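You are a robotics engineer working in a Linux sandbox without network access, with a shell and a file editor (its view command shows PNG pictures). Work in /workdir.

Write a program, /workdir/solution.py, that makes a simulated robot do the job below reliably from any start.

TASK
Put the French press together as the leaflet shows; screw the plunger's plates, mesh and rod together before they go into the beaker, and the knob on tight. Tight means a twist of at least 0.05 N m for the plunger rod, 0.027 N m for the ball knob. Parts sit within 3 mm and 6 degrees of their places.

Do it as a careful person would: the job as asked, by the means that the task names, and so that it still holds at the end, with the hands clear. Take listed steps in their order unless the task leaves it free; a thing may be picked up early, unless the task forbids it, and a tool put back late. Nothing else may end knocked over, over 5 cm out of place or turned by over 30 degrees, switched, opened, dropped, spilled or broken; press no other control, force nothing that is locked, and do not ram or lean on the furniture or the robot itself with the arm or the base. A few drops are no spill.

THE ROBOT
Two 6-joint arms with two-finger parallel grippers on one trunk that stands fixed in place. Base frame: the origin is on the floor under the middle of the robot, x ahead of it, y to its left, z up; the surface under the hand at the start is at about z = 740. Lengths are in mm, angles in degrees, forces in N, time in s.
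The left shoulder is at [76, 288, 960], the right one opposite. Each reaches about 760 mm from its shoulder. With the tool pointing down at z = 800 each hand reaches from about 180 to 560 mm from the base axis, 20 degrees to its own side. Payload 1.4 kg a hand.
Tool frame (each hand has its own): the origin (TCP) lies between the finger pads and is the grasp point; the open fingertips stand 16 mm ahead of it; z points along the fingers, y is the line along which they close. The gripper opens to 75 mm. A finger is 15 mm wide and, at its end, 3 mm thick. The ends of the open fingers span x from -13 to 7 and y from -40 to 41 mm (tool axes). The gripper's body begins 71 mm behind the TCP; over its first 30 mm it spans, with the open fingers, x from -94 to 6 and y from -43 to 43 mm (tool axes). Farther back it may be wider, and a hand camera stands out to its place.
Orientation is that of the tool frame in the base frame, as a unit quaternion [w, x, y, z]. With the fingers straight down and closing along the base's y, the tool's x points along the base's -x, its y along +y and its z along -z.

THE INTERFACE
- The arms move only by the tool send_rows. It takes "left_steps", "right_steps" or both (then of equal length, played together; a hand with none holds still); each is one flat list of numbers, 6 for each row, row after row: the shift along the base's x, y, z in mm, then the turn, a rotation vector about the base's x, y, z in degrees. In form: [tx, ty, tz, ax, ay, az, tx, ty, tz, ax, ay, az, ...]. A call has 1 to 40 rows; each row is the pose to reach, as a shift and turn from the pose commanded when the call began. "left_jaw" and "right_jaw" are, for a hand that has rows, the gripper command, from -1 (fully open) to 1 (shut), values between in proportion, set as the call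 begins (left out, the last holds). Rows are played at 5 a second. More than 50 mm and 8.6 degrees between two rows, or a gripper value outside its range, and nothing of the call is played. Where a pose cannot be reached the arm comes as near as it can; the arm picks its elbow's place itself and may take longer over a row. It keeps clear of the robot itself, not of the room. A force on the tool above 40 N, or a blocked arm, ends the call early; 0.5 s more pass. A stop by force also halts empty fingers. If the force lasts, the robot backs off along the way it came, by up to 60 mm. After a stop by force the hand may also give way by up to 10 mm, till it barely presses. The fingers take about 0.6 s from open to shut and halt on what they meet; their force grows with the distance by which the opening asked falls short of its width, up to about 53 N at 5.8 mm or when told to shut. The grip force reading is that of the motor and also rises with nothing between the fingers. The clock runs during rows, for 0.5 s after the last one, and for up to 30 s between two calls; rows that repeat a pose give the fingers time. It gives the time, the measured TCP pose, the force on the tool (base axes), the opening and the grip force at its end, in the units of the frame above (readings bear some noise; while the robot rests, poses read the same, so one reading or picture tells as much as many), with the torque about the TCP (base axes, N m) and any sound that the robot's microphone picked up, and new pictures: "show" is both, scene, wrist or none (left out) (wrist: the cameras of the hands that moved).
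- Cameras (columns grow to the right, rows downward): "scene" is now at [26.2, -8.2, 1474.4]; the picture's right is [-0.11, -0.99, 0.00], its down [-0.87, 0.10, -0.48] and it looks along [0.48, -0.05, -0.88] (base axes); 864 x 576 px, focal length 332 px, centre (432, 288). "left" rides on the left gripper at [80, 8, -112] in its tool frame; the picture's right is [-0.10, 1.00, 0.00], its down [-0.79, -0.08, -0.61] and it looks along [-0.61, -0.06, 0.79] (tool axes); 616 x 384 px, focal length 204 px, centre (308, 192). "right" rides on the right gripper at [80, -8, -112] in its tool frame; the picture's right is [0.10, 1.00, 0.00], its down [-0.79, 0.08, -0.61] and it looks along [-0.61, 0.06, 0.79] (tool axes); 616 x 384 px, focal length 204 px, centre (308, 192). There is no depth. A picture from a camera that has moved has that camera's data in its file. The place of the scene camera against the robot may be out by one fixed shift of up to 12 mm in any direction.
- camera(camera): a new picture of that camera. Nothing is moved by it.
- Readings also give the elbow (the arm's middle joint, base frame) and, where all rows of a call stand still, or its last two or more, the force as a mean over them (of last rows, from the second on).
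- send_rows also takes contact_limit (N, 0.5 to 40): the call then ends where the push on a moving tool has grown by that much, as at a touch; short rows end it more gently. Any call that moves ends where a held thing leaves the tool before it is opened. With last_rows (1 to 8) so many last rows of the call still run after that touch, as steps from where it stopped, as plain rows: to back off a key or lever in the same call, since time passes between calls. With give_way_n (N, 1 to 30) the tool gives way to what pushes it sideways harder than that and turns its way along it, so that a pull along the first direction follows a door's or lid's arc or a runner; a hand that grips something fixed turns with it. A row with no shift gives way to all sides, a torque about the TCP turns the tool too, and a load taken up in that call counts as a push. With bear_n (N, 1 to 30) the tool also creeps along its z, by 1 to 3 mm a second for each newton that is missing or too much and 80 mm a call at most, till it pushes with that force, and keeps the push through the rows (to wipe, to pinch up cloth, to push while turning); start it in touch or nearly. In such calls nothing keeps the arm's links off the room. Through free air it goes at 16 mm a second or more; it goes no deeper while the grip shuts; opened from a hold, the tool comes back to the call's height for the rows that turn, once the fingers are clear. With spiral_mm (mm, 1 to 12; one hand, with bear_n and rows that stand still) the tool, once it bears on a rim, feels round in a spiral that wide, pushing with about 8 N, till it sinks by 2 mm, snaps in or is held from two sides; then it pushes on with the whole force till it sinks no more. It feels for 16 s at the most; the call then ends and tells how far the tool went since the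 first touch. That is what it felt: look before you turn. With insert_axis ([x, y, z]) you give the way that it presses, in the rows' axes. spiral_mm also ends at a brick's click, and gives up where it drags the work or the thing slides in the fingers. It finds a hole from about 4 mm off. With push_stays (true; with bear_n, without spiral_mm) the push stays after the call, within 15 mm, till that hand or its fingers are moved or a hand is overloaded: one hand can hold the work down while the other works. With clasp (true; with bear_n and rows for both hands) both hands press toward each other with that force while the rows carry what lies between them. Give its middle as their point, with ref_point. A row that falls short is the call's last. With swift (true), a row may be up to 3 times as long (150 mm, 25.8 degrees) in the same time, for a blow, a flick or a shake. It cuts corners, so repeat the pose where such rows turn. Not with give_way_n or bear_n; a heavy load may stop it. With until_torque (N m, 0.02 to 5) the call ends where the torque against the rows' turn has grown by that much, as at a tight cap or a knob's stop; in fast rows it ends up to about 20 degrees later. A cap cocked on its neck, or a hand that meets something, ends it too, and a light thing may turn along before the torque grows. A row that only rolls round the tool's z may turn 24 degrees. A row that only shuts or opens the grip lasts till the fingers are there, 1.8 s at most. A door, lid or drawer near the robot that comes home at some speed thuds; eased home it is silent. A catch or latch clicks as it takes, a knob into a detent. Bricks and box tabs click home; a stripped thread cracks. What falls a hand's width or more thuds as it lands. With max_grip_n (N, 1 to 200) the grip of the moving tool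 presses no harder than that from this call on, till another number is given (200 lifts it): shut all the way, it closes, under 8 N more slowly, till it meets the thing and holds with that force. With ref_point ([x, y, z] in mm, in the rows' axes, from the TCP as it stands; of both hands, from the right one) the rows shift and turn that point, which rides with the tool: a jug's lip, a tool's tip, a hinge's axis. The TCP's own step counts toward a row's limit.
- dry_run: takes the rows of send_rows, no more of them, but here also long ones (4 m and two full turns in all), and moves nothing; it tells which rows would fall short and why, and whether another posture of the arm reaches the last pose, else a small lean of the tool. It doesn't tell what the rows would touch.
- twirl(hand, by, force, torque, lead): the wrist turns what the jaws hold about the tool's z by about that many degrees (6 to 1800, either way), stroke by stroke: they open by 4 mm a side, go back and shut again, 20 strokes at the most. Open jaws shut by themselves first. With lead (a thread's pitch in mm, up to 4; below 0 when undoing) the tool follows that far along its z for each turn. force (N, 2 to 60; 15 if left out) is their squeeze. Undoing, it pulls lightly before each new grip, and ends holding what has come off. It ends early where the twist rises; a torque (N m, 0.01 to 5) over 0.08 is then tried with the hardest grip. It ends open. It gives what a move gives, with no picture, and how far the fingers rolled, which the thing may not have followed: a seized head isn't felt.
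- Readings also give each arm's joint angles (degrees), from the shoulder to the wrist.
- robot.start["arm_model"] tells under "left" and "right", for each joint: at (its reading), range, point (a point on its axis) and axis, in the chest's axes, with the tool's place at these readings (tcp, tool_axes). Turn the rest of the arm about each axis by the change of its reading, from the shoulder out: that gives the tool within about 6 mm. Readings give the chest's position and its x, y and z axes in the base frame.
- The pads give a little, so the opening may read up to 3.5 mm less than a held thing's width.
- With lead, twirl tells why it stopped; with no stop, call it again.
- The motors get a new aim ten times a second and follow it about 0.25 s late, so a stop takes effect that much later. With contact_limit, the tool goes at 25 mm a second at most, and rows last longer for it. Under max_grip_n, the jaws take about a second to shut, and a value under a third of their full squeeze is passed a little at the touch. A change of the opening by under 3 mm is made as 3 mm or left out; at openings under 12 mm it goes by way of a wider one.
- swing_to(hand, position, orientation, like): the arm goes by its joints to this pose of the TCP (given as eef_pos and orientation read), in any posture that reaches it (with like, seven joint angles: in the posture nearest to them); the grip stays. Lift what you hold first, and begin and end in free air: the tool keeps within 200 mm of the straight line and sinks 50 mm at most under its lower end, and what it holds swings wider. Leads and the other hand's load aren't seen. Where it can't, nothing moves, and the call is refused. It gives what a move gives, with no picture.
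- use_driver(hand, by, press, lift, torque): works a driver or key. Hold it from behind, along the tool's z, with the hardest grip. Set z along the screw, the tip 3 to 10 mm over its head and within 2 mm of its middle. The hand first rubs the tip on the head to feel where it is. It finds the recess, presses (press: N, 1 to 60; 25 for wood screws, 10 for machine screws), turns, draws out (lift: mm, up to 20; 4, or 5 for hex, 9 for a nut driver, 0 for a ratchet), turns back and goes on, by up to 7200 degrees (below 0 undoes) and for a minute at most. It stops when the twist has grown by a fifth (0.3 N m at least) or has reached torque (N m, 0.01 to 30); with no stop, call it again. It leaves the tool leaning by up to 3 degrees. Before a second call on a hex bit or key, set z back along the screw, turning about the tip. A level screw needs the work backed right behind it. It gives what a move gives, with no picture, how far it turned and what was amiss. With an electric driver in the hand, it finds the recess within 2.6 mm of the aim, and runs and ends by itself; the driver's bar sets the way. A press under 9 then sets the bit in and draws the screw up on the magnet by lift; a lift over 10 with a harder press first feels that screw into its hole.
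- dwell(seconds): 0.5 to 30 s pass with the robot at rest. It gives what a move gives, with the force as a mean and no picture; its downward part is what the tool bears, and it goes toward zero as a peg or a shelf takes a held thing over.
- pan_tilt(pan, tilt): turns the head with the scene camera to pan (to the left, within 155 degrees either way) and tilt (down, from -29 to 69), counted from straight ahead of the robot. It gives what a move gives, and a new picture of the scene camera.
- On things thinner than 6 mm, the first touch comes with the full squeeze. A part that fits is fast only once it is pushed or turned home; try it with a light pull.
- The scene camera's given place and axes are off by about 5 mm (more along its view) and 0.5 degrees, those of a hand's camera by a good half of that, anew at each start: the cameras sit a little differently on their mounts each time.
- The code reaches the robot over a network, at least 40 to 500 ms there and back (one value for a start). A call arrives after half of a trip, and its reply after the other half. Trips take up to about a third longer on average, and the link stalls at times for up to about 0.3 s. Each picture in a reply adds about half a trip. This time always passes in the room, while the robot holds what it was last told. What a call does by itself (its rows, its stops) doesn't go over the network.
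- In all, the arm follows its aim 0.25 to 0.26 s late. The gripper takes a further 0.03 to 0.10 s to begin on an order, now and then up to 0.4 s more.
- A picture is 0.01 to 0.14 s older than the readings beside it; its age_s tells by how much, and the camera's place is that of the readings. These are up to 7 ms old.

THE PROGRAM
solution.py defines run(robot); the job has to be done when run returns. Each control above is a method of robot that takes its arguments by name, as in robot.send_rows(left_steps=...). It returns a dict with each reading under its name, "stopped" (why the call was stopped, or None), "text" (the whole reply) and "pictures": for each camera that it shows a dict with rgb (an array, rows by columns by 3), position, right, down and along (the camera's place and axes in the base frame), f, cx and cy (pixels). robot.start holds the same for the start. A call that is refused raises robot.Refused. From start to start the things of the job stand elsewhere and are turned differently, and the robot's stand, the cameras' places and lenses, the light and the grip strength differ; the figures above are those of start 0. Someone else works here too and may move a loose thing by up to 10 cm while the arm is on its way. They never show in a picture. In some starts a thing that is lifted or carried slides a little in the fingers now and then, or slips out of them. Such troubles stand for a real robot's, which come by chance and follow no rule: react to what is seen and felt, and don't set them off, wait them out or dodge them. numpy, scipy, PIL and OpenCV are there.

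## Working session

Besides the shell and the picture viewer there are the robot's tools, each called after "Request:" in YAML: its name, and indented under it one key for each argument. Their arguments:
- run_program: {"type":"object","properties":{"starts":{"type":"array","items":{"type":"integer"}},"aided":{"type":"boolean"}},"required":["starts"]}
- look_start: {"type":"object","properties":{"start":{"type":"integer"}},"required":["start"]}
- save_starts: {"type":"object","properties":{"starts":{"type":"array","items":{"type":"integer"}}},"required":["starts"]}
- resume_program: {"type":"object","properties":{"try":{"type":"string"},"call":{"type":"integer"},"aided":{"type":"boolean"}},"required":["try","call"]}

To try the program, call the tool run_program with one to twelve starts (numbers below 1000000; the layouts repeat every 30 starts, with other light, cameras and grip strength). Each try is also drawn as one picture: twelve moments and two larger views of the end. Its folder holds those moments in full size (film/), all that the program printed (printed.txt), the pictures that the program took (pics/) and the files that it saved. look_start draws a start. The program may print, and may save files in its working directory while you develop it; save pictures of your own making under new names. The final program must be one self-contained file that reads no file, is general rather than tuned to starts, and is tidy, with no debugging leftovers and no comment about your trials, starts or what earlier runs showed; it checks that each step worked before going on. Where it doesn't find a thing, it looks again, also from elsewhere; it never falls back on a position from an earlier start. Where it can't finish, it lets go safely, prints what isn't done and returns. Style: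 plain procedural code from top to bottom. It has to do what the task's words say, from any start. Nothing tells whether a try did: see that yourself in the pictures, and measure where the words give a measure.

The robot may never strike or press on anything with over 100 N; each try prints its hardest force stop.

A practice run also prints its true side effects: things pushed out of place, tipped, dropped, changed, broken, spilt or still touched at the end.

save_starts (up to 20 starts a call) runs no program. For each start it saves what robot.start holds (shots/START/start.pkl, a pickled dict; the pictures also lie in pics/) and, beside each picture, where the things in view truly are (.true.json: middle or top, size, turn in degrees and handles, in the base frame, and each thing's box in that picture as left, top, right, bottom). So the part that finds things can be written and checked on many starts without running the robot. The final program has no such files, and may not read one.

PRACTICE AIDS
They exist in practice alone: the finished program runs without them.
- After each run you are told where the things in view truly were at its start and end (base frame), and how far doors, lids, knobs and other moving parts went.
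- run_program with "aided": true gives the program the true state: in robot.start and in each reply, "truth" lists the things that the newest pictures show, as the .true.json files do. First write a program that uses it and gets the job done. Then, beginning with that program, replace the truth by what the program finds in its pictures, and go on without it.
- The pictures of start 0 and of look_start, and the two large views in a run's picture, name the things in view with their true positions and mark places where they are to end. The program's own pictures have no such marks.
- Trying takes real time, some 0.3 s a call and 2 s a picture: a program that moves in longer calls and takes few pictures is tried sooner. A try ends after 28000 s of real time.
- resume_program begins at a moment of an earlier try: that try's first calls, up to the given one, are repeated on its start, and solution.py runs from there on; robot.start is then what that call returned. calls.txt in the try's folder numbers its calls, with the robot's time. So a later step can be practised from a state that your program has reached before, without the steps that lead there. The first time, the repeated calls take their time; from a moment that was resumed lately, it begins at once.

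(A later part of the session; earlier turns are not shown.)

View /workdir/view/a.png

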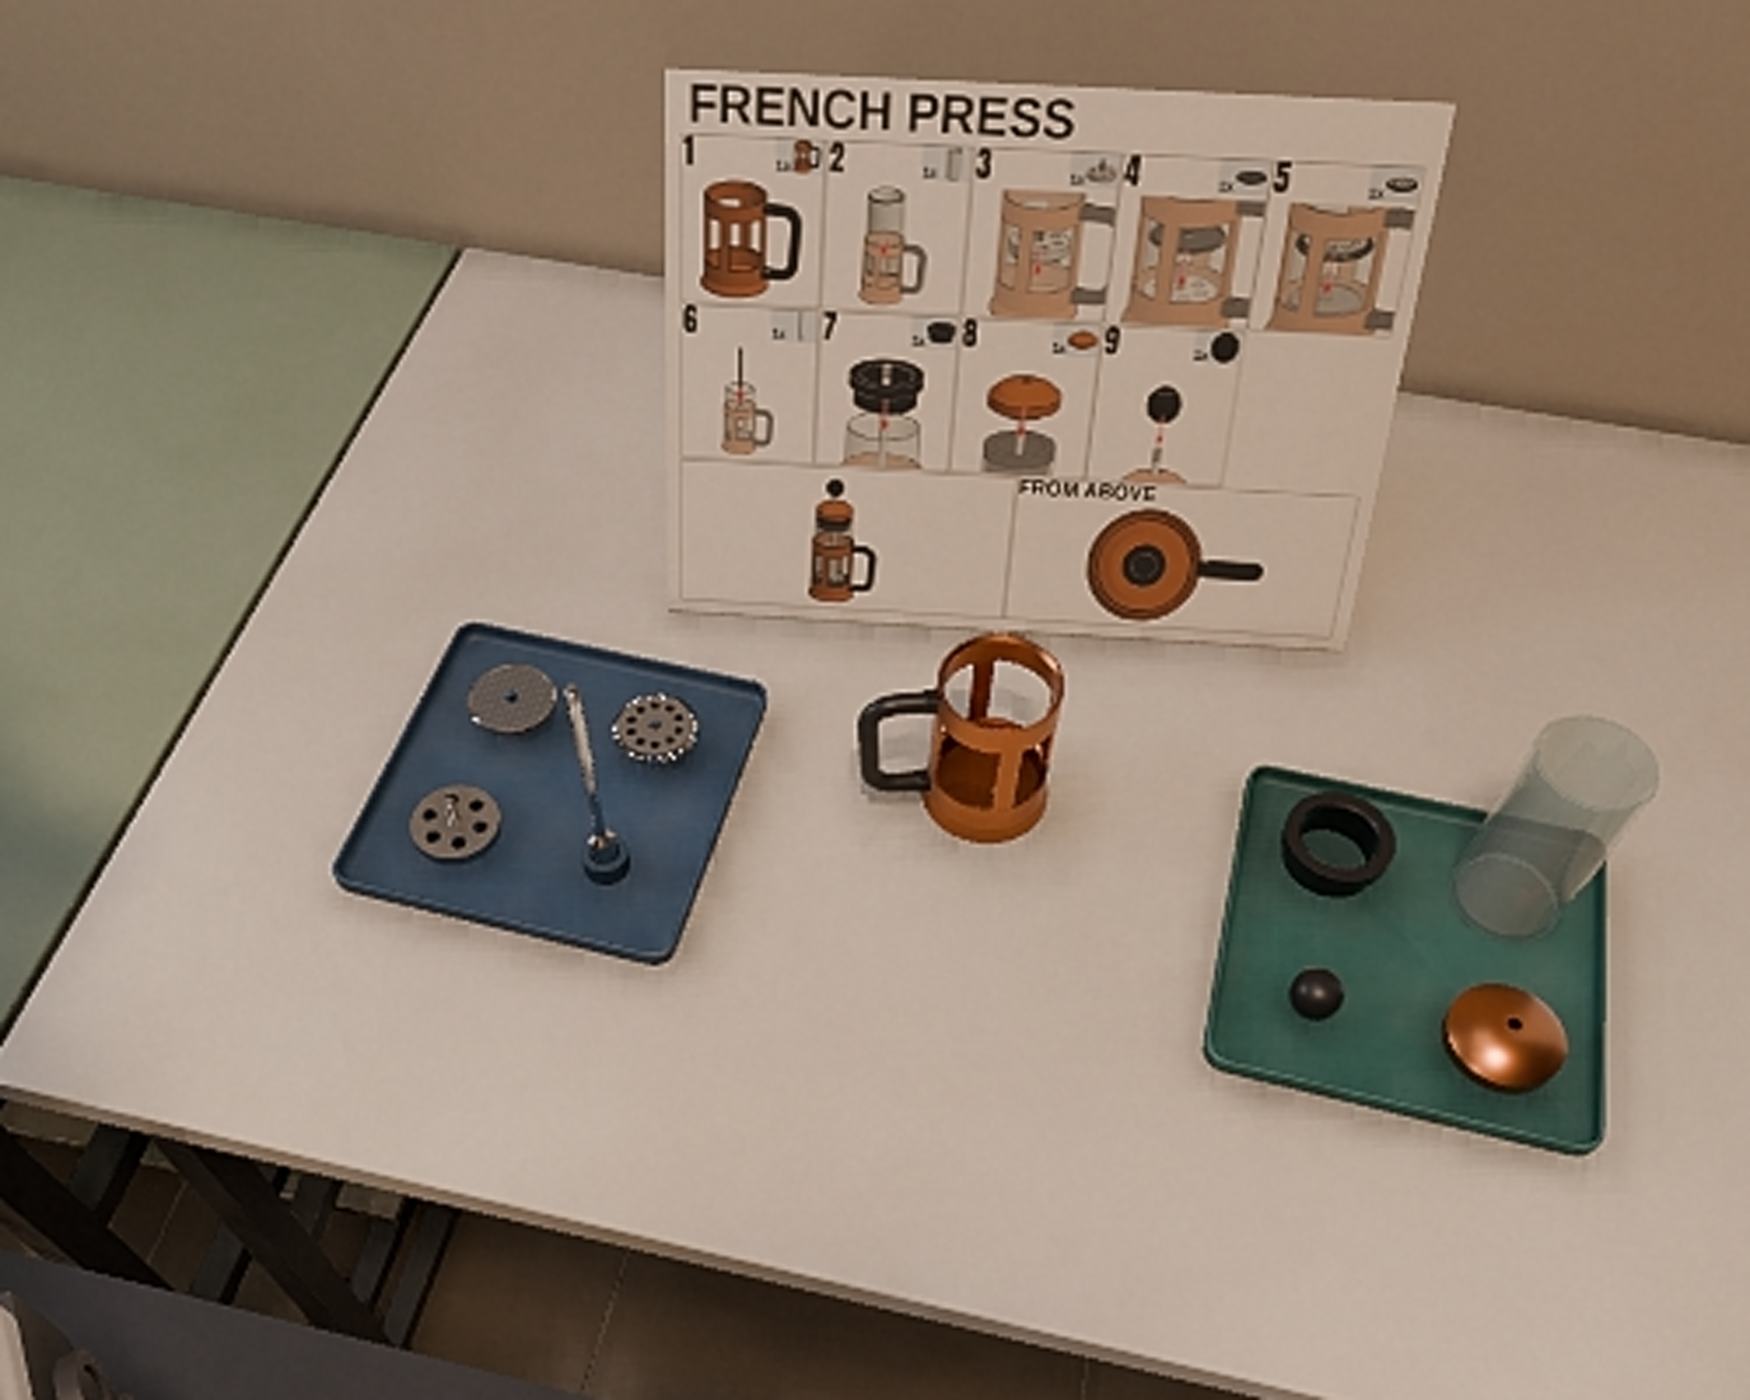

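```bash
cd /workdir && cat > tools/dev.py <<'E'
import numpy as np, json, pickle, time, os
from scipy.spatial.transform import Rotation as Rot
np.set_printoptions(precision=2,suppress=True,linewidth=200)
S={}
def upd(r):
    S['r']=r
    for t in r.get('truth',{}).get('things',[]) if isinstance(r.get('truth'),dict) else (r.get('truth') or []):
        S.setdefault('T',{})[t['name']]=t
    return r
def pose(h):
    r=S['r']; q=r[h+'_orientation']
    return np.array(r[h+'_eef_pos'],float), Rot.from_quat([q[1],q[2],q[3],q[0]])
DOWN=Rot.from_matrix(np.diag([-1.,1,-1]))
def ori(yaw=0,pitch=0):
    return Rot.from_euler('z',yaw,degrees=True)*Rot.from_euler('y',-pitch,degrees=True)*DOWN
def rel(robot,h,d,rv=(0,0,0),step=40,hold=1,**k):
    d=np.array(d,float); rv=np.array(rv,float)
    n=int(max(1,np.ceil(np.linalg.norm(d)/step),np.ceil(np.linalg.norm(rv)/7)))
    rows=[list(np.r_[d,rv]*(i+1)/n) for i in range(n)]
    rows+= [rows[-1]]*hold
    if 'jaw' in k: k[h+'_jaw']=k.pop('jaw')
    return upd(robot.send_rows(**{h+'_steps':[float(x) for r in rows for x in r]},**k))
def goto(robot,h,p,R,it=1,**k):
    for i in range(it):
        p0,R0=pose(h)
        r=rel(robot,h,np.array(p)-p0,(R*R0.inv()).as_rotvec(degrees=True),**k)
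        p1,R1=pose(h)
        print(h,'goto',np.array(p),'err',p1-p,(R1*R.inv()).as_rotvec(degrees=True),'F',r[h+'_contact_force'],r['stopped'],'t',r['t'])
    return r
E
cat tools/dev.py > solution.py; cat >> solution.py <<'E'
def run(robot):
    upd(robot.start)
    print(os.getcwd(), os.listdir('.'))
    print(robot.start['truth'])
    T=S['T']
    print([m for m in dir(robot) if not m.startswith('_')])
    goto(robot,'left',[300,400,1000],ori(0))
    goto(robot,'right',[300,-450,1000],ori(0))
    r=upd(robot.camera(camera='scene'))
    print(r['text'])
    def c(n): return np.array(T[n]['centre'])
    bp=c('bottom plate')
    goto(robot,'left',[bp[0],bp[1],930],ori(0),it=2); upd(robot.camera(camera='left'))
    goto(robot,'left',[bp[0],bp[1]+10,830],ori(0),it=3); upd(robot.camera(camera='left'))
    goto(robot,'left',[bp[0]+40,bp[1]+10,795],ori(0),it=1); upd(robot.camera(camera='left'))
    goto(robot,'left',[bp[0]+130,bp[1]+10,795],ori(0),it=1); upd(robot.camera(camera='left'))
    goto(robot,'left',[bp[0]+100,bp[1]+10,960],ori(0),it=1)
    L=np.array([730,-80,873.])
    print(T.get('leaflet'))
    goto(robot,'left',[350,300,1000],ori(0),it=1)
    k=c('ball knob'); 
    goto(robot,'right',[k[0],k[1]-40,950],ori(0),it=2); upd(robot.camera(camera='right'))
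    goto(robot,'right',[k[0],k[1],810],ori(0),it=2); upd(robot.camera(camera='right'))
    goto(robot,'right',[k[0],k[1],950],ori(0),it=1)
    f=c('copper frame')
    goto(robot,'right',[f[0],f[1],950],ori(0),it=1)
    goto(robot,'right',[f[0],f[1],880],ori(0),it=1); upd(robot.camera(camera='right'))
    goto(robot,'right',[f[0],f[1],1000],ori(0),it=1)
    for y in (-200,-80,30):
        goto(robot,'right',[610,y,1000],ori(0,45),it=1); upd(robot.camera(camera='right'))
    print(S['r']['text'])
E
```

```text
(no output)
```

Request:
run_program:
  starts: [26]
  aided: true

```text
start 26: the program crashed; ended at 4 s after 3 calls; force stops 0; side effects: none; picture: runs/004_start26/film.png
truly, at the start (base frame, mm): copper frame middle [451.0, -78.0, 789.0], turned 68.0 degrees; glass beaker middle [498.0, -353.0, 806.0], turned -90.0 degrees; bottom plate middle [405.0, 240.0, 759.0], turned -90.0 degrees; mesh disc middle [495.0, 240.0, 757.0], turned -90.0 degrees; spring plate middle [495.0, 150.0, 759.0], turned -90.0 degrees; strainer collar middle [498.0, -257.0, 756.0], turned -90.0 degrees; copper lid middle [402.0, -353.0, 757.0], turned -90.0 degrees; plunger rod middle [405.0, 150.0, 821.0], turned -90.0 degrees; ball knob middle [402.0, -257.0, 757.0], turned -90.0 degrees; red napkin middle [411.0, -626.0, 756.0], its own corners [[376.0, -599.0, 741.0], [423.0, -547.0, 752.0], [509.0, -595.0, 766.0], [349.0, -722.0, 741.0]], 32% lying open; blue tray middle [450.0, 195.0, 752.0], turned -90.0 degrees; teal tray middle [450.0, -305.0, 747.0], turned -90.0 degrees
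truly, at the end (base frame, mm): copper frame middle [451.0, -78.0, 789.0], turned 68.0 degrees; glass beaker middle [498.0, -353.0, 806.0], turned -90.0 degrees; bottom plate middle [405.0, 240.0, 759.0], turned -90.0 degrees; mesh disc middle [495.0, 240.0, 757.0], turned -90.0 degrees; spring plate middle [495.0, 150.0, 759.0], turned -90.0 degrees; strainer collar middle [498.0, -257.0, 756.0], turned -90.0 degrees; copper lid middle [402.0, -353.0, 757.0], turned -90.0 degrees; plunger rod middle [405.0, 150.0, 821.0], turned -90.0 degrees; ball knob middle [402.0, -257.0, 757.0], turned -90.0 degrees; red napkin middle [411.0, -626.0, 756.0], its own corners [[376.0, -599.0, 741.0], [423.0, -547.0, 752.0], [509.0, -595.0, 766.0], [349.0, -722.0, 741.0]], 32% lying open; teal tray middle [450.0, -305.0, 747.0], turned -90.0 degrees; blue tray middle [450.0, 195.0, 752.0], turned -90.0 degrees
ilt': 0, 'foot_top_z': [744.0, 869.0]}, {'name': 'bottom plate', 'centre': [405.0, 240.0, 759.0], 'size': [50.0, 50.0, 30.0], 'yaw': -90.0, 'tilt': 0, 'foot_top_z': [744.0, 774.0]}, {'name': 'mesh disc', 'centre': [495.0, 240.0, 757.0], 'size': [52.0, 49.0, 2.0], 'yaw': -90.0, 'tilt': 0, 'foot_top_z': [756.0, 758.0]}, {'name': 'spring plate', 'centre': [495.0, 150.0, 759.0], 'size': [52.0, 52.0, 6.0], 'yaw': -90.0, 'tilt': 0, 'foot_top_z': [756.0, 762.0]}, {'name': 'strainer collar', 'centre': [498.0, -257.0, 756.0], 'size': [60.0, 60.0, 25.0], 'yaw': -90.0, 'tilt': 0, 'foot_top_z': [744.0, 769.0]}, {'name': 'copper lid', 'centre': [402.0, -353.0, 757.0], 'size': [60.0, 57.0, 27.0], 'yaw': -90.0, 'tilt': 0, 'foot_top_z': [744.0, 771.0]}, {'name': 'plunger rod', 'centre': [405.0, 150.0, 821.0], 'size': [14.0, 14.0, 155.0], 'yaw': -90.0, 'tilt': 0, 'foot_top_z': [744.0, 899.0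]}, {'name': 'ball knob', 'centre': [402.0, -257.0, 757.0], 'size': [28.0, 28.0, 26.0], 'yaw': -90.0, 'tilt': 0, 'foot_top_z': [744.0, 770.0]}, {'name': 'red napkin', 'centre': [411.0, -626.0, 756.0], 'corners': [[349.0, -722.0, 741.0], [488.0, -719.0, 759.0], [526.0, -598.0, 745.0], [345.0, -558.0, 764.0]], 'top_z': 799.0, 'own_corners': [[376.0, -599.0, 741.0], [423.0, -547.0, 752.0], [509.0, -595.0, 766.0], [349.0, -722.0, 741.0]], 'lies_open': 0.32}, {'name': 'blue tray', 'centre': [450.0, 195.0, 752.0], 'size': [200.0, 200.0, 24.0], 'yaw': -90.0, 'tilt': 0, 'foot_top_z': [740.0, 764.0]}, {'name': 'teal tray', 'centre': [450.0, -305.0, 747.0], 'size': [200.0, 200.0, 14.0], 'yaw': -90.0, 'tilt': 0, 'foot_top_z': [740.0, 754.0]}]
['Refused', 'start']
left goto [ 300  400 1000] err [-1.4  1.2  2.7] [ 0.57 -0.11 -0.11] F [-1.4, -0.2, -1.2] None t 2.7
right goto [ 300 -450 1000] err [-1.  -1.3 -2.7] [-0.23 -0.11 -0.11] F [-1.8, 1.0, -1.6] None t 4.0
taken
Traceback (most recent call last):
  File "solution.py", line 42, in run
    goto(robot,'left',[bp[0],bp[1],930],ori(0),it=2); upd(robot.camera(camera='left'))
    ~~~~^^^^^^^^^^^^^^^^^^^^^^^^^^^^^^^^^^^^^^^^^^^^
  File "solution.py", line 25, in goto
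    p0,R0=pose(h)
          ~~~~^^^
  File "solution.py", line 11, in pose
    r=S['r']; q=r[h+'_orientation']
                ~^^^^^^^^^^^^^^^^^^
KeyError: 'left_orientation'
```

```bash
cd /workdir && sed -i "s/^    S\['r'\]=r$/    if 'left_eef_pos' in r: S['r']=r/" tools/dev.py solution.py && sed -i "/print(robot.start\['truth'\])/d" solution.py && head -c 600 runs/004_start26/printed.txt; ls -R runs/004_start26; cat runs/004_start26/calls.txt
```

```text
/workdir/runs/004_start26 ['.link', 'solution.py', 'printed.txt', 'pics']
[{'name': 'copper frame', 'centre': [451.0, -78.0, 789.0], 'size': [116.0, 74.0, 98.0], 'yaw': 68.0, 'tilt': 0, 'foot_top_z': [740.0, 838.0], 'handles': [[469.0, -33.0, 796.0]]}, {'name': 'glass beaker', 'centre': [498.0, -353.0, 806.0], 'size': [60.0, 60.0, 125.0], 'yaw': -90.0, 'tilt': 0, 'foot_top_z': [744.0, 869.0]}, {'name': 'bottom plate', 'centre': [405.0, 240.0, 759.0], 'size': [50.0, 50.0, 30.0], 'yaw': -90.0, 'tilt': 0, 'foot_top_z': [744.0, 774.0]}, {'name': 'mesh disc', 'centre': [495.0, 240.0, 757.0], 'size'runs/004_start26:
calls.txt
film
film.png
pics
printed.txt
solution.py

runs/004_start26/film:
00_0s.png
01_0s.png
02_0s.png
03_4s.png
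04_4s.png
05_4s.png
06_4s.png
07_4s.png
08_4s.png
09_4s.png
10_4s.png
11_4s.png

runs/004_start26/pics:
000_left.json
000_left.png
000_right.json
000_right.png
000_scene.json
000_scene.png
003_scene.json
003_scene.png
1 2.7 s send_rows
2 4.0 s send_rows
3 4.2 s camera
```

Request:
run_program:
  starts: [26]
  aided: true

```text
start 26: the program ran to its end; ended at 38 s after 33 calls; force stops 0; side effects: none; picture: runs/005_start26/film.png
truly, at the start (base frame, mm): copper frame middle [451.0, -78.0, 789.0], turned 68.0 degrees; glass beaker middle [498.0, -353.0, 806.0], turned -90.0 degrees; bottom plate middle [405.0, 240.0, 759.0], turned -90.0 degrees; mesh disc middle [495.0, 240.0, 757.0], turned -90.0 degrees; spring plate middle [495.0, 150.0, 759.0], turned -90.0 degrees; strainer collar middle [498.0, -257.0, 756.0], turned -90.0 degrees; copper lid middle [402.0, -353.0, 757.0], turned -90.0 degrees; plunger rod middle [405.0, 150.0, 821.0], turned -90.0 degrees; ball knob middle [402.0, -257.0, 757.0], turned -90.0 degrees; red napkin middle [411.0, -626.0, 756.0], its own corners [[376.0, -599.0, 741.0], [423.0, -547.0, 752.0], [509.0, -595.0, 766.0], [349.0, -722.0, 741.0]], 32% lying open; blue tray middle [450.0, 195.0, 752.0], turned -90.0 degrees; teal tray middle [450.0, -305.0, 747.0], turned -90.0 degrees
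truly, at the end (base frame, mm): copper frame middle [451.0, -78.0, 789.0], turned 68.0 degrees; bottom plate middle [405.0, 240.0, 759.0], turned -90.0 degrees; mesh disc middle [495.0, 240.0, 757.0], turned -90.0 degrees; spring plate middle [495.0, 150.0, 759.0], turned -90.0 degrees; strainer collar middle [498.0, -257.0, 756.0], turned -90.0 degrees; plunger rod middle [405.0, 150.0, 821.0], turned -90.0 degrees; ball knob middle [402.0, -257.0, 757.0], turned -90.0 degrees; leaflet middle [743.0, -70.0, 873.0], turned -102.0 degrees; blue tray middle [450.0, 195.0, 752.0], turned -90.0 degrees; teal tray middle [450.0, -305.0, 747.0], turned -90.0 degrees
t 13.4
left goto [535. 250. 795.] err [1.6 1.8 0.3] [-0.11 -0.46 -0.11] F [-9.9, 0.9, -1.0] None t 15.2
left goto [505. 250. 960.] err [  8.8   1.4 -69.6] [ 0.    0.23 -0.11] F [8.6, -0.2, 0.5] None t 17.2
{'name': 'leaflet', 'centre': [743.0, -70.0, 873.0], 'size': [420.0, 193.0, 265.0], 'yaw': -102.0, 'tilt': 0, 'foot_top_z': [740.0, 1005.0]}
left goto [ 350  300 1000] err [ 0.3 -1.1  6.4] [ 0.   -0.23 -0.11] F [3.2, 0.1, 1.3] None t 19.3
right goto [ 402. -297.  950.] err [2.2 4.3 1.6] [0.23 0.11 0.  ] F [-3.1, -0.5, -0.4] None t 21.3
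right goto [ 402. -297.  950.] err [ 1.1  1.  -0.5] [0.23 0.34 0.11] F [1.8, 0.4, 0.0] None t 22.4
right goto [ 402. -257.  810.] err [-0.6 -4.4  5.7] [ 0.   -1.03  0.  ] F [0.7, 0.1, 1.6] None t 24.5
right goto [ 402. -257.  810.] err [-3.9 -1.  -3.5] [0.   0.69 0.  ] F [-5.5, -0.8, -0.3] None t 25.6
right goto [ 402. -257.  950.] err [ 0.4 -1.5 -8.3] [-0.11  0.92 -0.11] F [-1.0, 0.1, -2.3] None t 27.7
right goto [451. -78. 950.] err [ -8.7 -31.2   3.1] [ 0.34 -1.49  0.  ] F [2.7, 0.5, 0.0] None t 29.5
right goto [451. -78. 880.] err [-1.8 -0.9 -0.7] [-0.46  0.92  0.  ] F [-2.7, -0.9, -0.9] None t 30.8
right goto [ 451.  -78. 1000.] err [  2.4   0.3 -85.7] [ 0.34 -0.57 -0.11] F [3.6, 2.1, 0.5] None t 32.3
right goto [ 610 -200 1000] err [-5.5 -3.5 -5.2] [-0.34  1.57 -0.39] F [2.5, 0.9, 0.9] None t 34.6
right goto [ 610  -80 1000] err [0.9 2.2 6.9] [ 0.32 -1.31  0.13] F [9.7, 5.4, 4.3] None t 36.7
right goto [ 610   30 1000] err [  0.8 -83.1   9.3] [ 0.74 -1.67  0.31] F [-7.0, -3.2, -2.1] None t 37.9
t: 37.9
left_eef_pos: [348.9, 299.4, 1006.6]
left_orientation: [0.002, 0.001, 1.0, 0.0]
left_contact_force: [1.0, -0.1, -0.6]
left_moment: [0.01, 0.02, 0.02]
left_opening: 74.9
left_grasp_force: 0.0
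left_joint angles: [0.1, 13.5, 0.0, 83.3, 83.0, 90.0, 0.0]
left_elbow: [141.9, 300.0, 1217.0]
right_eef_pos: [610.8, -53.1, 1009.3]
right_orientation: [0.396, 0.0, 0.918, 0.007]
right_contact_force: [-7.0, -3.2, -2.1]
right_moment: [0.05, -0.06, -0.01]
right_opening: 74.9
right_grasp_force: 0.0
right_joint angles: [28.0, 56.8, 0.0, 22.5, 57.4, 109.3, 20.2]
right_elbow: [273.0, -187.1, 1104.9]
right hand out of reach, approached as far as the arm can: row 1 (row 1: the arm can't take that pose from this posture; short by 13.0 mm and 0.0 degrees)
right joints allow a turn about the tool's z of: [100.0, 0.0]
chest position: [-0.0, -0.2, 959.9]
chest axes: [[1.0, 0.0, 0.0], [0.0, 1.0, 0.0], [0.0, 0.0, 1.0]]
head pan, tilt: [9.6, 66.1]
```

```bash
cd /workdir && cat runs/005_start26/printed.txt | head -20; ls runs/005_start26/pics | grep png; cat > tools/mont.py <<'E'
import sys,cv2,numpy as np
# mont.py out scale cols [crop x0,y0,x1,y1|-] files...
out,sc,cols,crop=sys.argv[1],float(sys.argv[2]),int(sys.argv[3]),sys.argv[4]
ims=[]
for f in sys.argv[5:]:
    im=cv2.imread(f)
    if crop!='-':
        x0,y0,x1,y1=map(int,crop.split(',')); im=im[y0:y1,x0:x1]
    im=cv2.resize(im,None,fx=sc,fy=sc,interpolation=cv2.INTER_CUBIC if sc>1 else cv2.INTER_AREA)
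    cv2.putText(im,f.split('/')[-1][:-4],(3,14),0,0.5,(0,255,255),1)
    ims.append(im)
H=max(i.shape[0] for i in ims);W=max(i.shape[1] for i in ims)
ims=[cv2.copyMakeBorder(i,0,H-i.shape[0],0,W-i.shape[1],0) for i in ims]
while len(ims)%cols: ims.append(np.zeros_like(ims[0]))
cv2.imwrite(out,np.vstack([np.hstack(ims[i:i+cols]) for i in range(0,len(ims),cols)]))
E
python3 tools/mont.py view/a.png 1.5 2 - $(ls runs/005_start26/pics/*left.png | tail -4)
```

```text
/workdir/runs/005_start26 ['.link', 'solution.py', 'printed.txt', 'pics']
['Refused', 'start']
left goto [ 300  400 1000] err [-1.   1.1  2.1] [ 0.57 -0.11  0.  ] F [-1.2, -0.1, -1.0] None t 2.7
right goto [ 300 -450 1000] err [-1.1 -1.3 -2.7] [-0.23 -0.11 -0.11] F [-1.8, 1.0, -1.6] None t 4.0
taken
left goto [405. 240. 930.] err [-0.5  2.2  1.9] [-0.46  0.   -0.34] F [-4.4, 1.2, -1.1] None t 6.5
left goto [405. 240. 930.] err [ 0.7 -1.  -0.1] [-0.34 -0.11  0.23] F [-0.2, 0.8, -0.1] None t 7.6
left goto [405. 250. 830.] err [ 1.6 -2.4  2.3] [-0.23 -0.11  0.34] F [1.4, -0.1, 1.1] None t 9.5
left goto [405. 250. 830.] err [-0.3 -0.6 -1.7] [ 0.    0.23 -0.23] F [1.7, -1.0, -0.3] None t 10.6
left goto [405. 250. 830.] err [-0.5 -0.1 -2.3] [ 0.34  0.11 -0.23] F [1.4, 0.2, 1.0] None t 11.7
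left goto [445. 250. 795.] err [-1.1  0.1  0.2] [0.23 0.11 0.34] F [-7.0, 1.3, 1.5] None t 13.4
left goto [535. 250. 795.] err [1.6 1.8 0.3] [-0.11 -0.46 -0.11] F [-9.9, 0.9, -1.0] None t 15.2
left goto [505. 250. 960.] err [  8.8   1.4 -69.6] [ 0.    0.23 -0.11] F [8.6, -0.2, 0.5] None t 17.2
{'name': 'leaflet', 'centre': [743.0, -70.0, 873.0], 'size': [420.0, 193.0, 265.0], 'yaw': -102.0, 'tilt': 0, 'foot_top_z': [740.0, 1005.0]}
left goto [ 350  300 1000] err [ 0.3 -1.1  6.4] [ 0.   -0.23 -0.11] F [3.2, 0.1, 1.3] None t 19.3
right goto [ 402. -297.  950.] err [2.2 4.3 1.6] [0.23 0.11 0.  ] F [-3.1, -0.5, -0.4] None t 21.3
right goto [ 402. -297.  950.] err [ 1.1  1.  -0.5] [0.23 0.34 0.11] F [1.8, 0.4, 0.0] None t 22.4
right goto [ 402. -257.  810.] err [-0.6 -4.4  5.7] [ 0.   -1.03  0.  ] F [0.7, 0.1, 1.6] None t 24.5
right goto [ 402. -257.  810.] err [-3.9 -1.  -3.5] [0.   0.69 0.  ] F [-5.5, -0.8, -0.3] None t 25.6
right goto [ 402. -257.  950.] err [ 0.4 -1.5 -8.3] [-0.11  0.92 -0.11] F [-1.0, 0.1, -2.3] None t 27.7
000_left.png
000_right.png
000_scene.png
003_scene.png
006_left.png
011_left.png
013_left.png
016_left.png
022_right.png
025_right.png
030_right.png
034_right.png
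036_right.png
038_right.png
```

View /workdir/view/a.png

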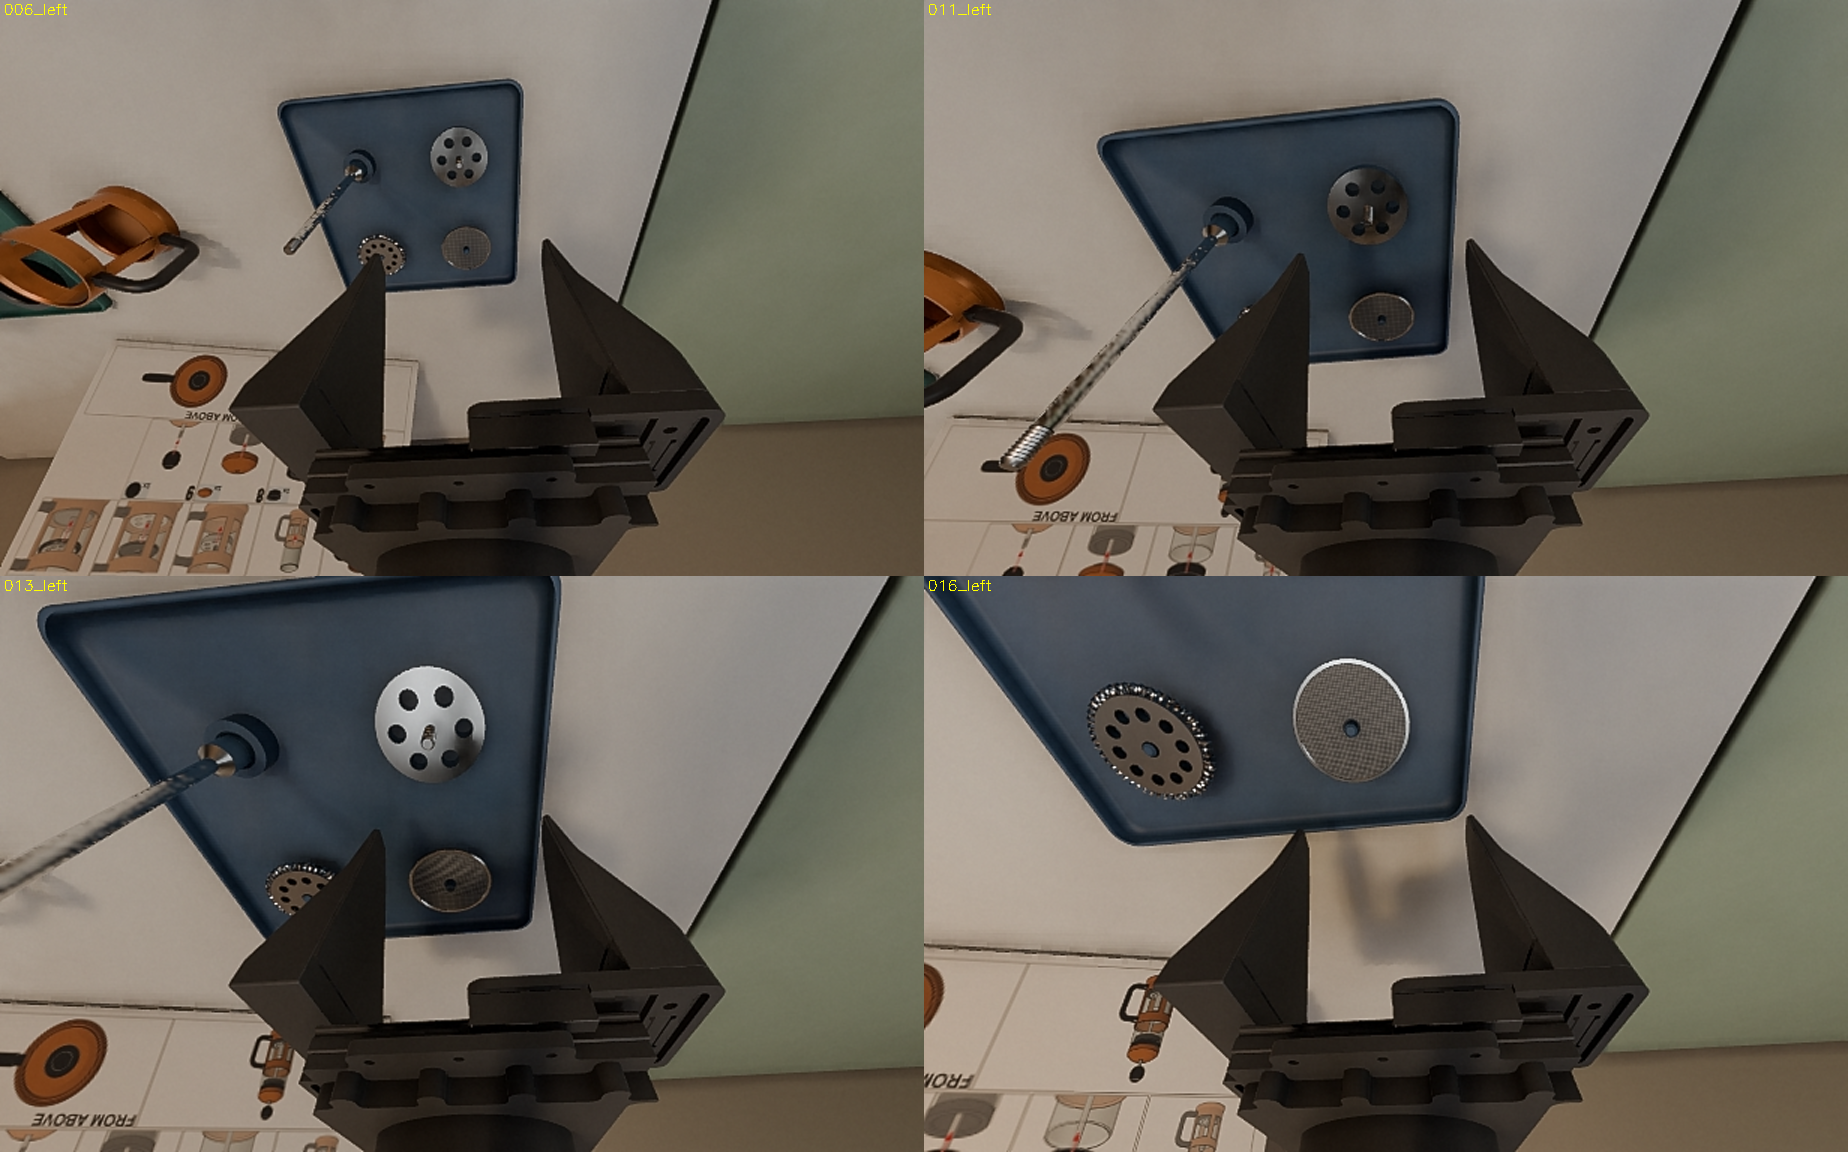

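```bash
cd /workdir && P=runs/005_start26/pics; python3 tools/mont.py view/a.png 1.5 2 - $P/022_right.png $P/025_right.png $P/030_right.png $P/036_right.png; python3 - <<'E'
import cv2
im=cv2.imread('/workdir/runs/005_start26/pics/036_right.png')
im2=cv2.imread('/workdir/runs/005_start26/pics/034_right.png')
cv2.imwrite('/workdir/view/b.png',cv2.resize(im[::-1,::-1],None,fx=2.5,fy=2.5,interpolation=cv2.INTER_CUBIC))
E
```

```text
(no output)
```

View /workdir/view/a.png

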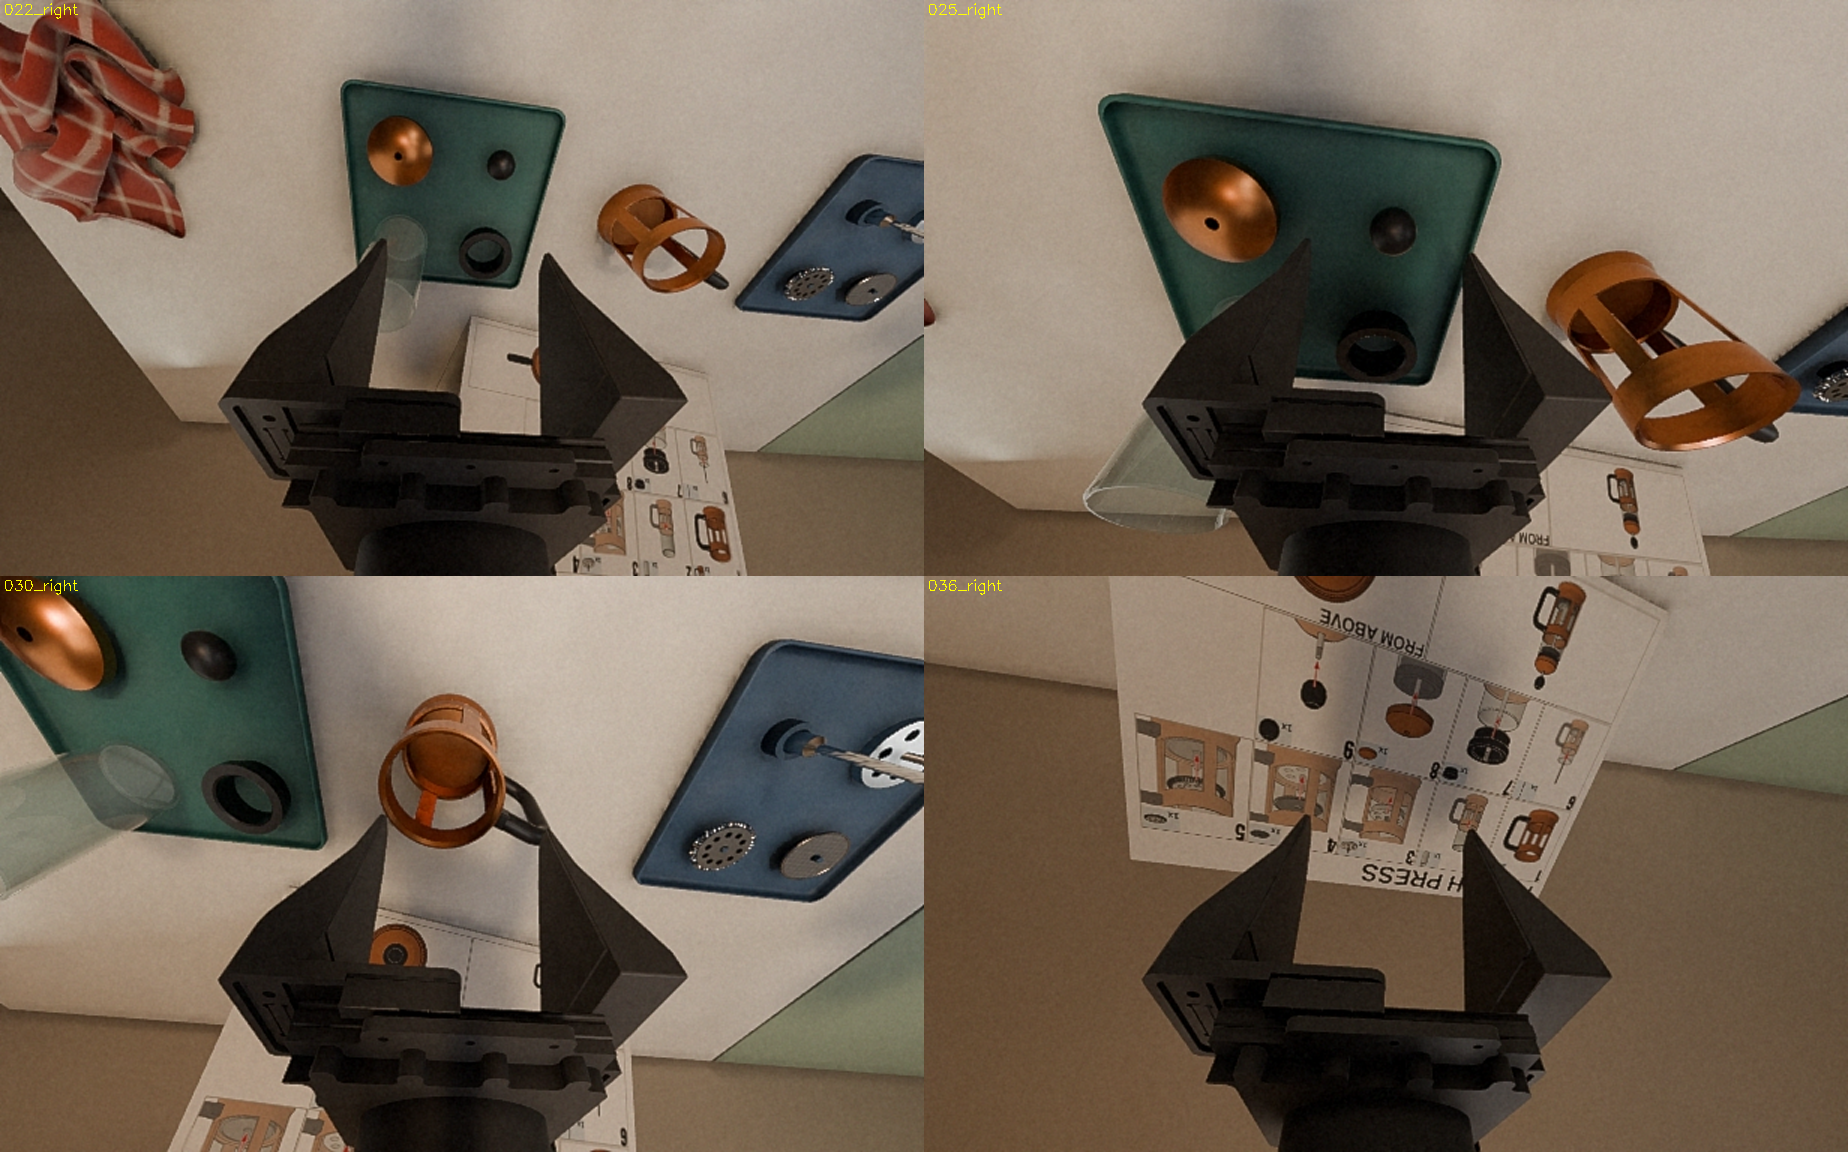

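```bash
cd /workdir && cat > tools/kin.py <<'E'
import numpy as np,pickle
from scipy.spatial.transform import Rotation as Rot
from scipy.optimize import least_squares
st=pickle.load(open('/workdir/shots/26/start.pkl','rb'))
AM=st['arm_model']
IDX=[0,1,3,4,5,6]
def fk(h,q,all=False):
    m=AM[h]; R=np.eye(3); t=np.zeros(3); pts=[]
    for i in range(7):
        if i==2: continue
        a=np.array(m['axis'][i]); a=a/np.linalg.norm(a); p=np.array(m['point'][i])
        pts.append(R@p+t+[0,0,960])
        Ri=Rot.from_rotvec(a*np.radians(q[i]-m['at'][i])).as_matrix()
        t=R@(p-Ri@p)+t; R=R@Ri
    r=(R@np.array(m['tcp'])+t+[0,0,960], R@np.array(m['tool_axes']).T)
    return r+(pts,) if all else r
def ik(h,p,R,q0=None):
    m=AM[h]; rg=np.array(m['range'])[IDX]
    q0=np.array(m['at'])[IDX] if q0 is None else np.array(q0)[IDX]
    def full(x): q=np.zeros(7); q[IDX]=x; return q
    def f(x):
        a,B=fk(h,full(x)); return np.r_[a-p,Rot.from_matrix(B@R.T).as_rotvec()*600]
    s=least_squares(f,np.clip(q0,rg[:,0]+.1,rg[:,1]-.1),bounds=(rg[:,0],rg[:,1]))
    return full(s.x),np.linalg.norm(s.fun)
def ori(yaw=0,pitch=0):
    return (Rot.from_euler('z',yaw,degrees=True)*Rot.from_euler('y',-pitch,degrees=True)).as_matrix()@np.diag([-1.,1,-1])
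if __name__=='__main__':
    np.set_printoptions(precision=1,suppress=True,linewidth=200)
    print(fk('right',[28.0, 56.8, 0.0, 22.5, 57.4, 109.3, 20.2]))
    print(fk('left',[0,0,0,90,90,90,0],True))
    for pitch,yaw in ((0,0),(0,90),(0,180),(10,0),(20,0),(30,0),(45,0),(90,0)):
        print('pitch',pitch,'yaw',yaw)
        for z in (760,800,850,900,925,950,1000,1050):
            ok=[r for r in range(100,800,10) if ik('left',np.array([60+r,300,z]),ori(yaw,pitch),[0,20,0,80,60,90,0])[1]<1]
            print('  z',z,(ok[0],ok[-1]) if ok else None,end='')
        print()
E
time python3 tools/kin.py
```

```text
(array([ 610.9,  -53.2, 1008.9]), array([[-0.7, -0. ,  0.7],
       [ 0. ,  1. ,  0. ],
       [-0.7,  0. , -0.7]]))
(array([ 281. ,  300. , 1043.7]), array([[-1., -0.,  0.],
       [-0.,  1.,  0.],
       [-0.,  0., -1.]]), [array([ 60. , 300. , 919.1]), array([ 80. , 299.9, 960. ]), array([  80.,  300., 1224.]), array([ 324.9,  300. , 1284. ]), array([ 364.5,  300. , 1210. ]), array([ 325. ,  300. , 1174.7])])
pitch 0 yaw 0
  z 760 (100, 490)  z 800 (100, 480)  z 850 (100, 470)  z 900 (100, 450)  z 925 (100, 430)  z 950 (100, 410)  z 1000 (100, 350)  z 1050 None
pitch 0 yaw 90
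  z 760 (100, 530)  z 800 (100, 520)  z 850 (100, 510)  z 900 (100, 490)  z 925 (100, 480)  z 950 (100, 460)  z 1000 (130, 390)  z 1050 None
pitch 0 yaw 180
  z 760 None  z 800 None  z 850 None  z 900 None  z 925 None  z 950 None  z 1000 None  z 1050 None
pitch 10 yaw 0
  z 760 (100, 530)  z 800 (100, 520)  z 850 (100, 510)  z 900 (100, 500)  z 925 (100, 490)  z 950 (100, 470)  z 1000 (100, 430)  z 1050 (150, 360)
pitch 20 yaw 0
  z 760 (140, 570)  z 800 (100, 570)  z 850 (100, 560)  z 900 (100, 540)  z 925 (100, 530)  z 950 (100, 520)  z 1000 (100, 490)  z 1050 (100, 450)
pitch 30 yaw 0
  z 760 (190, 610)  z 800 (150, 610)  z 850 (100, 600)  z 900 (100, 590)  z 925 (100, 580)  z 950 (100, 570)  z 1000 (100, 540)  z 1050 (100, 500)
pitch 45 yaw 0
  z 760 (250, 670)  z 800 (240, 670)  z 850 (140, 660)  z 900 (110, 650)  z 925 (100, 640)  z 950 (100, 630)  z 1000 (100, 610)  z 1050 (100, 580)
pitch 90 yaw 0
  z 760 (580, 750)  z 800 (560, 760)  z 850 (530, 770)  z 900 (470, 770)  z 925 (410, 770)  z 950 (340, 770)  z 1000 (240, 770)  z 1050 (220, 750)
real	2m28.480s
user	2m19.024s
sys	0m0.179s
```

```bash
cd /workdir
cat > tools/dev.py <<'E'
import numpy as np, json, pickle, time, os
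from scipy.spatial.transform import Rotation as Rot
np.set_printoptions(precision=2,suppress=True,linewidth=200)
S={'T':{},'cmd':{},'log':[]}
def upd(r):
    if 'left_eef_pos' in r: S['r']=r
    for t in r.get('truth') or []: S['T'][t['name']]=t
    return r
def pose(h):
    r=S['r']; q=r[h+'_orientation']
    return np.array(r[h+'_eef_pos'],float), Rot.from_quat([q[1],q[2],q[3],q[0]])
def init(robot):
    upd(robot.start)
    for h in ('left','right'): S['cmd'][h]=pose(h)
DOWN=Rot.from_matrix(np.diag([-1.,1,-1]))
def ori(yaw=0,pitch=0,roll=0):
    return Rot.from_euler('z',yaw,degrees=True)*Rot.from_euler('y',-pitch,degrees=True)*Rot.from_euler('x',roll,degrees=True)*DOWN
def rows(robot,h,rs,**k):
    if 'jaw' in k: k[h+'_jaw']=k.pop('jaw')
    r=upd(robot.send_rows(**{h+'_steps':[float(x) for r in rs for x in r]},**k))
    p,R=S['cmd'][h]; l=np.array(rs[-1])
    S['cmd'][h]=(p+l[:3],Rot.from_rotvec(l[3:],degrees=True)*R)
    if r['stopped'] or 'out of reach' in r['text']:
        print('!!',r['stopped'],[x for x in r['text'].split('\n') if 'reach' in x]); S['cmd'][h]=pose(h)
    S['log'].append(dict(h=h,cmd=(S['cmd'][h][0],S['cmd'][h][1].as_matrix()),r={k:v for k,v in r.items() if k!='pictures'},pics=r.get('pictures')))
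    return r
def rel(robot,h,d,rv=(0,0,0),step=40,hold=1,**k):
    d=np.array(d,float); rv=np.array(rv,float)
    n=int(max(1,np.ceil(np.linalg.norm(d)/step),np.ceil(np.linalg.norm(rv)/7)))
    rs=[list(np.r_[d,rv]*(i+1)/n) for i in range(n)]
    return rows(robot,h,rs+[rs[-1]]*hold,**k)
def goto(robot,h,p,R,**k):
    p0,R0=S['cmd'][h]
    r=rel(robot,h,np.array(p)-p0,(R*R0.inv()).as_rotvec(degrees=True),**k)
    p1,R1=pose(h)
    print(h,'goto',np.array(p),'err',p1-p,(R1*R.inv()).as_rotvec(degrees=True),'F',r[h+'_contact_force'],r['stopped'],'t',r['t'])
    return r
def save(): pickle.dump(dict(log=S['log'],T=S['T'],start={k:v for k,v in S.get('start',{}).items()}),open('log.pkl','wb'))
E
cat tools/dev.py > solution.py; cat >> solution.py <<'E'
def run(robot):
    init(robot); S['start']=robot.start
    T=S['T']
    goto(robot,'left',[300,450,990],ori(0))
    goto(robot,'right',[300,-450,990],ori(0))
    upd(robot.camera(camera='scene'))
    def c(n): return np.array(T[n]['centre'])
    rng=np.random.default_rng(1)
    for h,tray,sg in (('left','blue tray',1),('right','teal tray',-1)):
        t=c(tray)
        for (dx,dy,z,yaw,pitch) in [(-60,0,950,0,0),(-60,0,950,30,0),(-60,0,950,-30,0),(-60,0,950,70,0),(-60,0,950,-70,0),(-60,0,950,0,0),
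                (0,0,950,0,15),(40,0,950,0,30),(40,0,1020,0,30),(-100,0,1000,0,10),(-120,0,950,0,-10),(-120,100*sg,950,-20*sg,0),(-120,-100*sg,950,20*sg,0),(-120,-180*sg,950,30*sg,10),
                (-60,-120*sg,950,-30*sg,25),(-170,0,950,0,0),(-170,0,850,0,0),(-140,0,810,0,15),(-130,0,800,0,40),(-170,0,950,0,0),(-60,0,950,0,0)]:
            goto(robot,h,[t[0]+dx,t[1]+dy,z],ori(yaw,pitch),show='wrist',hold=2)
        for ax in range(3):
            for d in [1]*6+[-1]*10+[2]*3:
                v=np.zeros(3); v[ax]=d
                rel(robot,h,v)
        goto(robot,h,[300,450*sg,990],ori(0))
    save()
E
```

```text
(no output)
```

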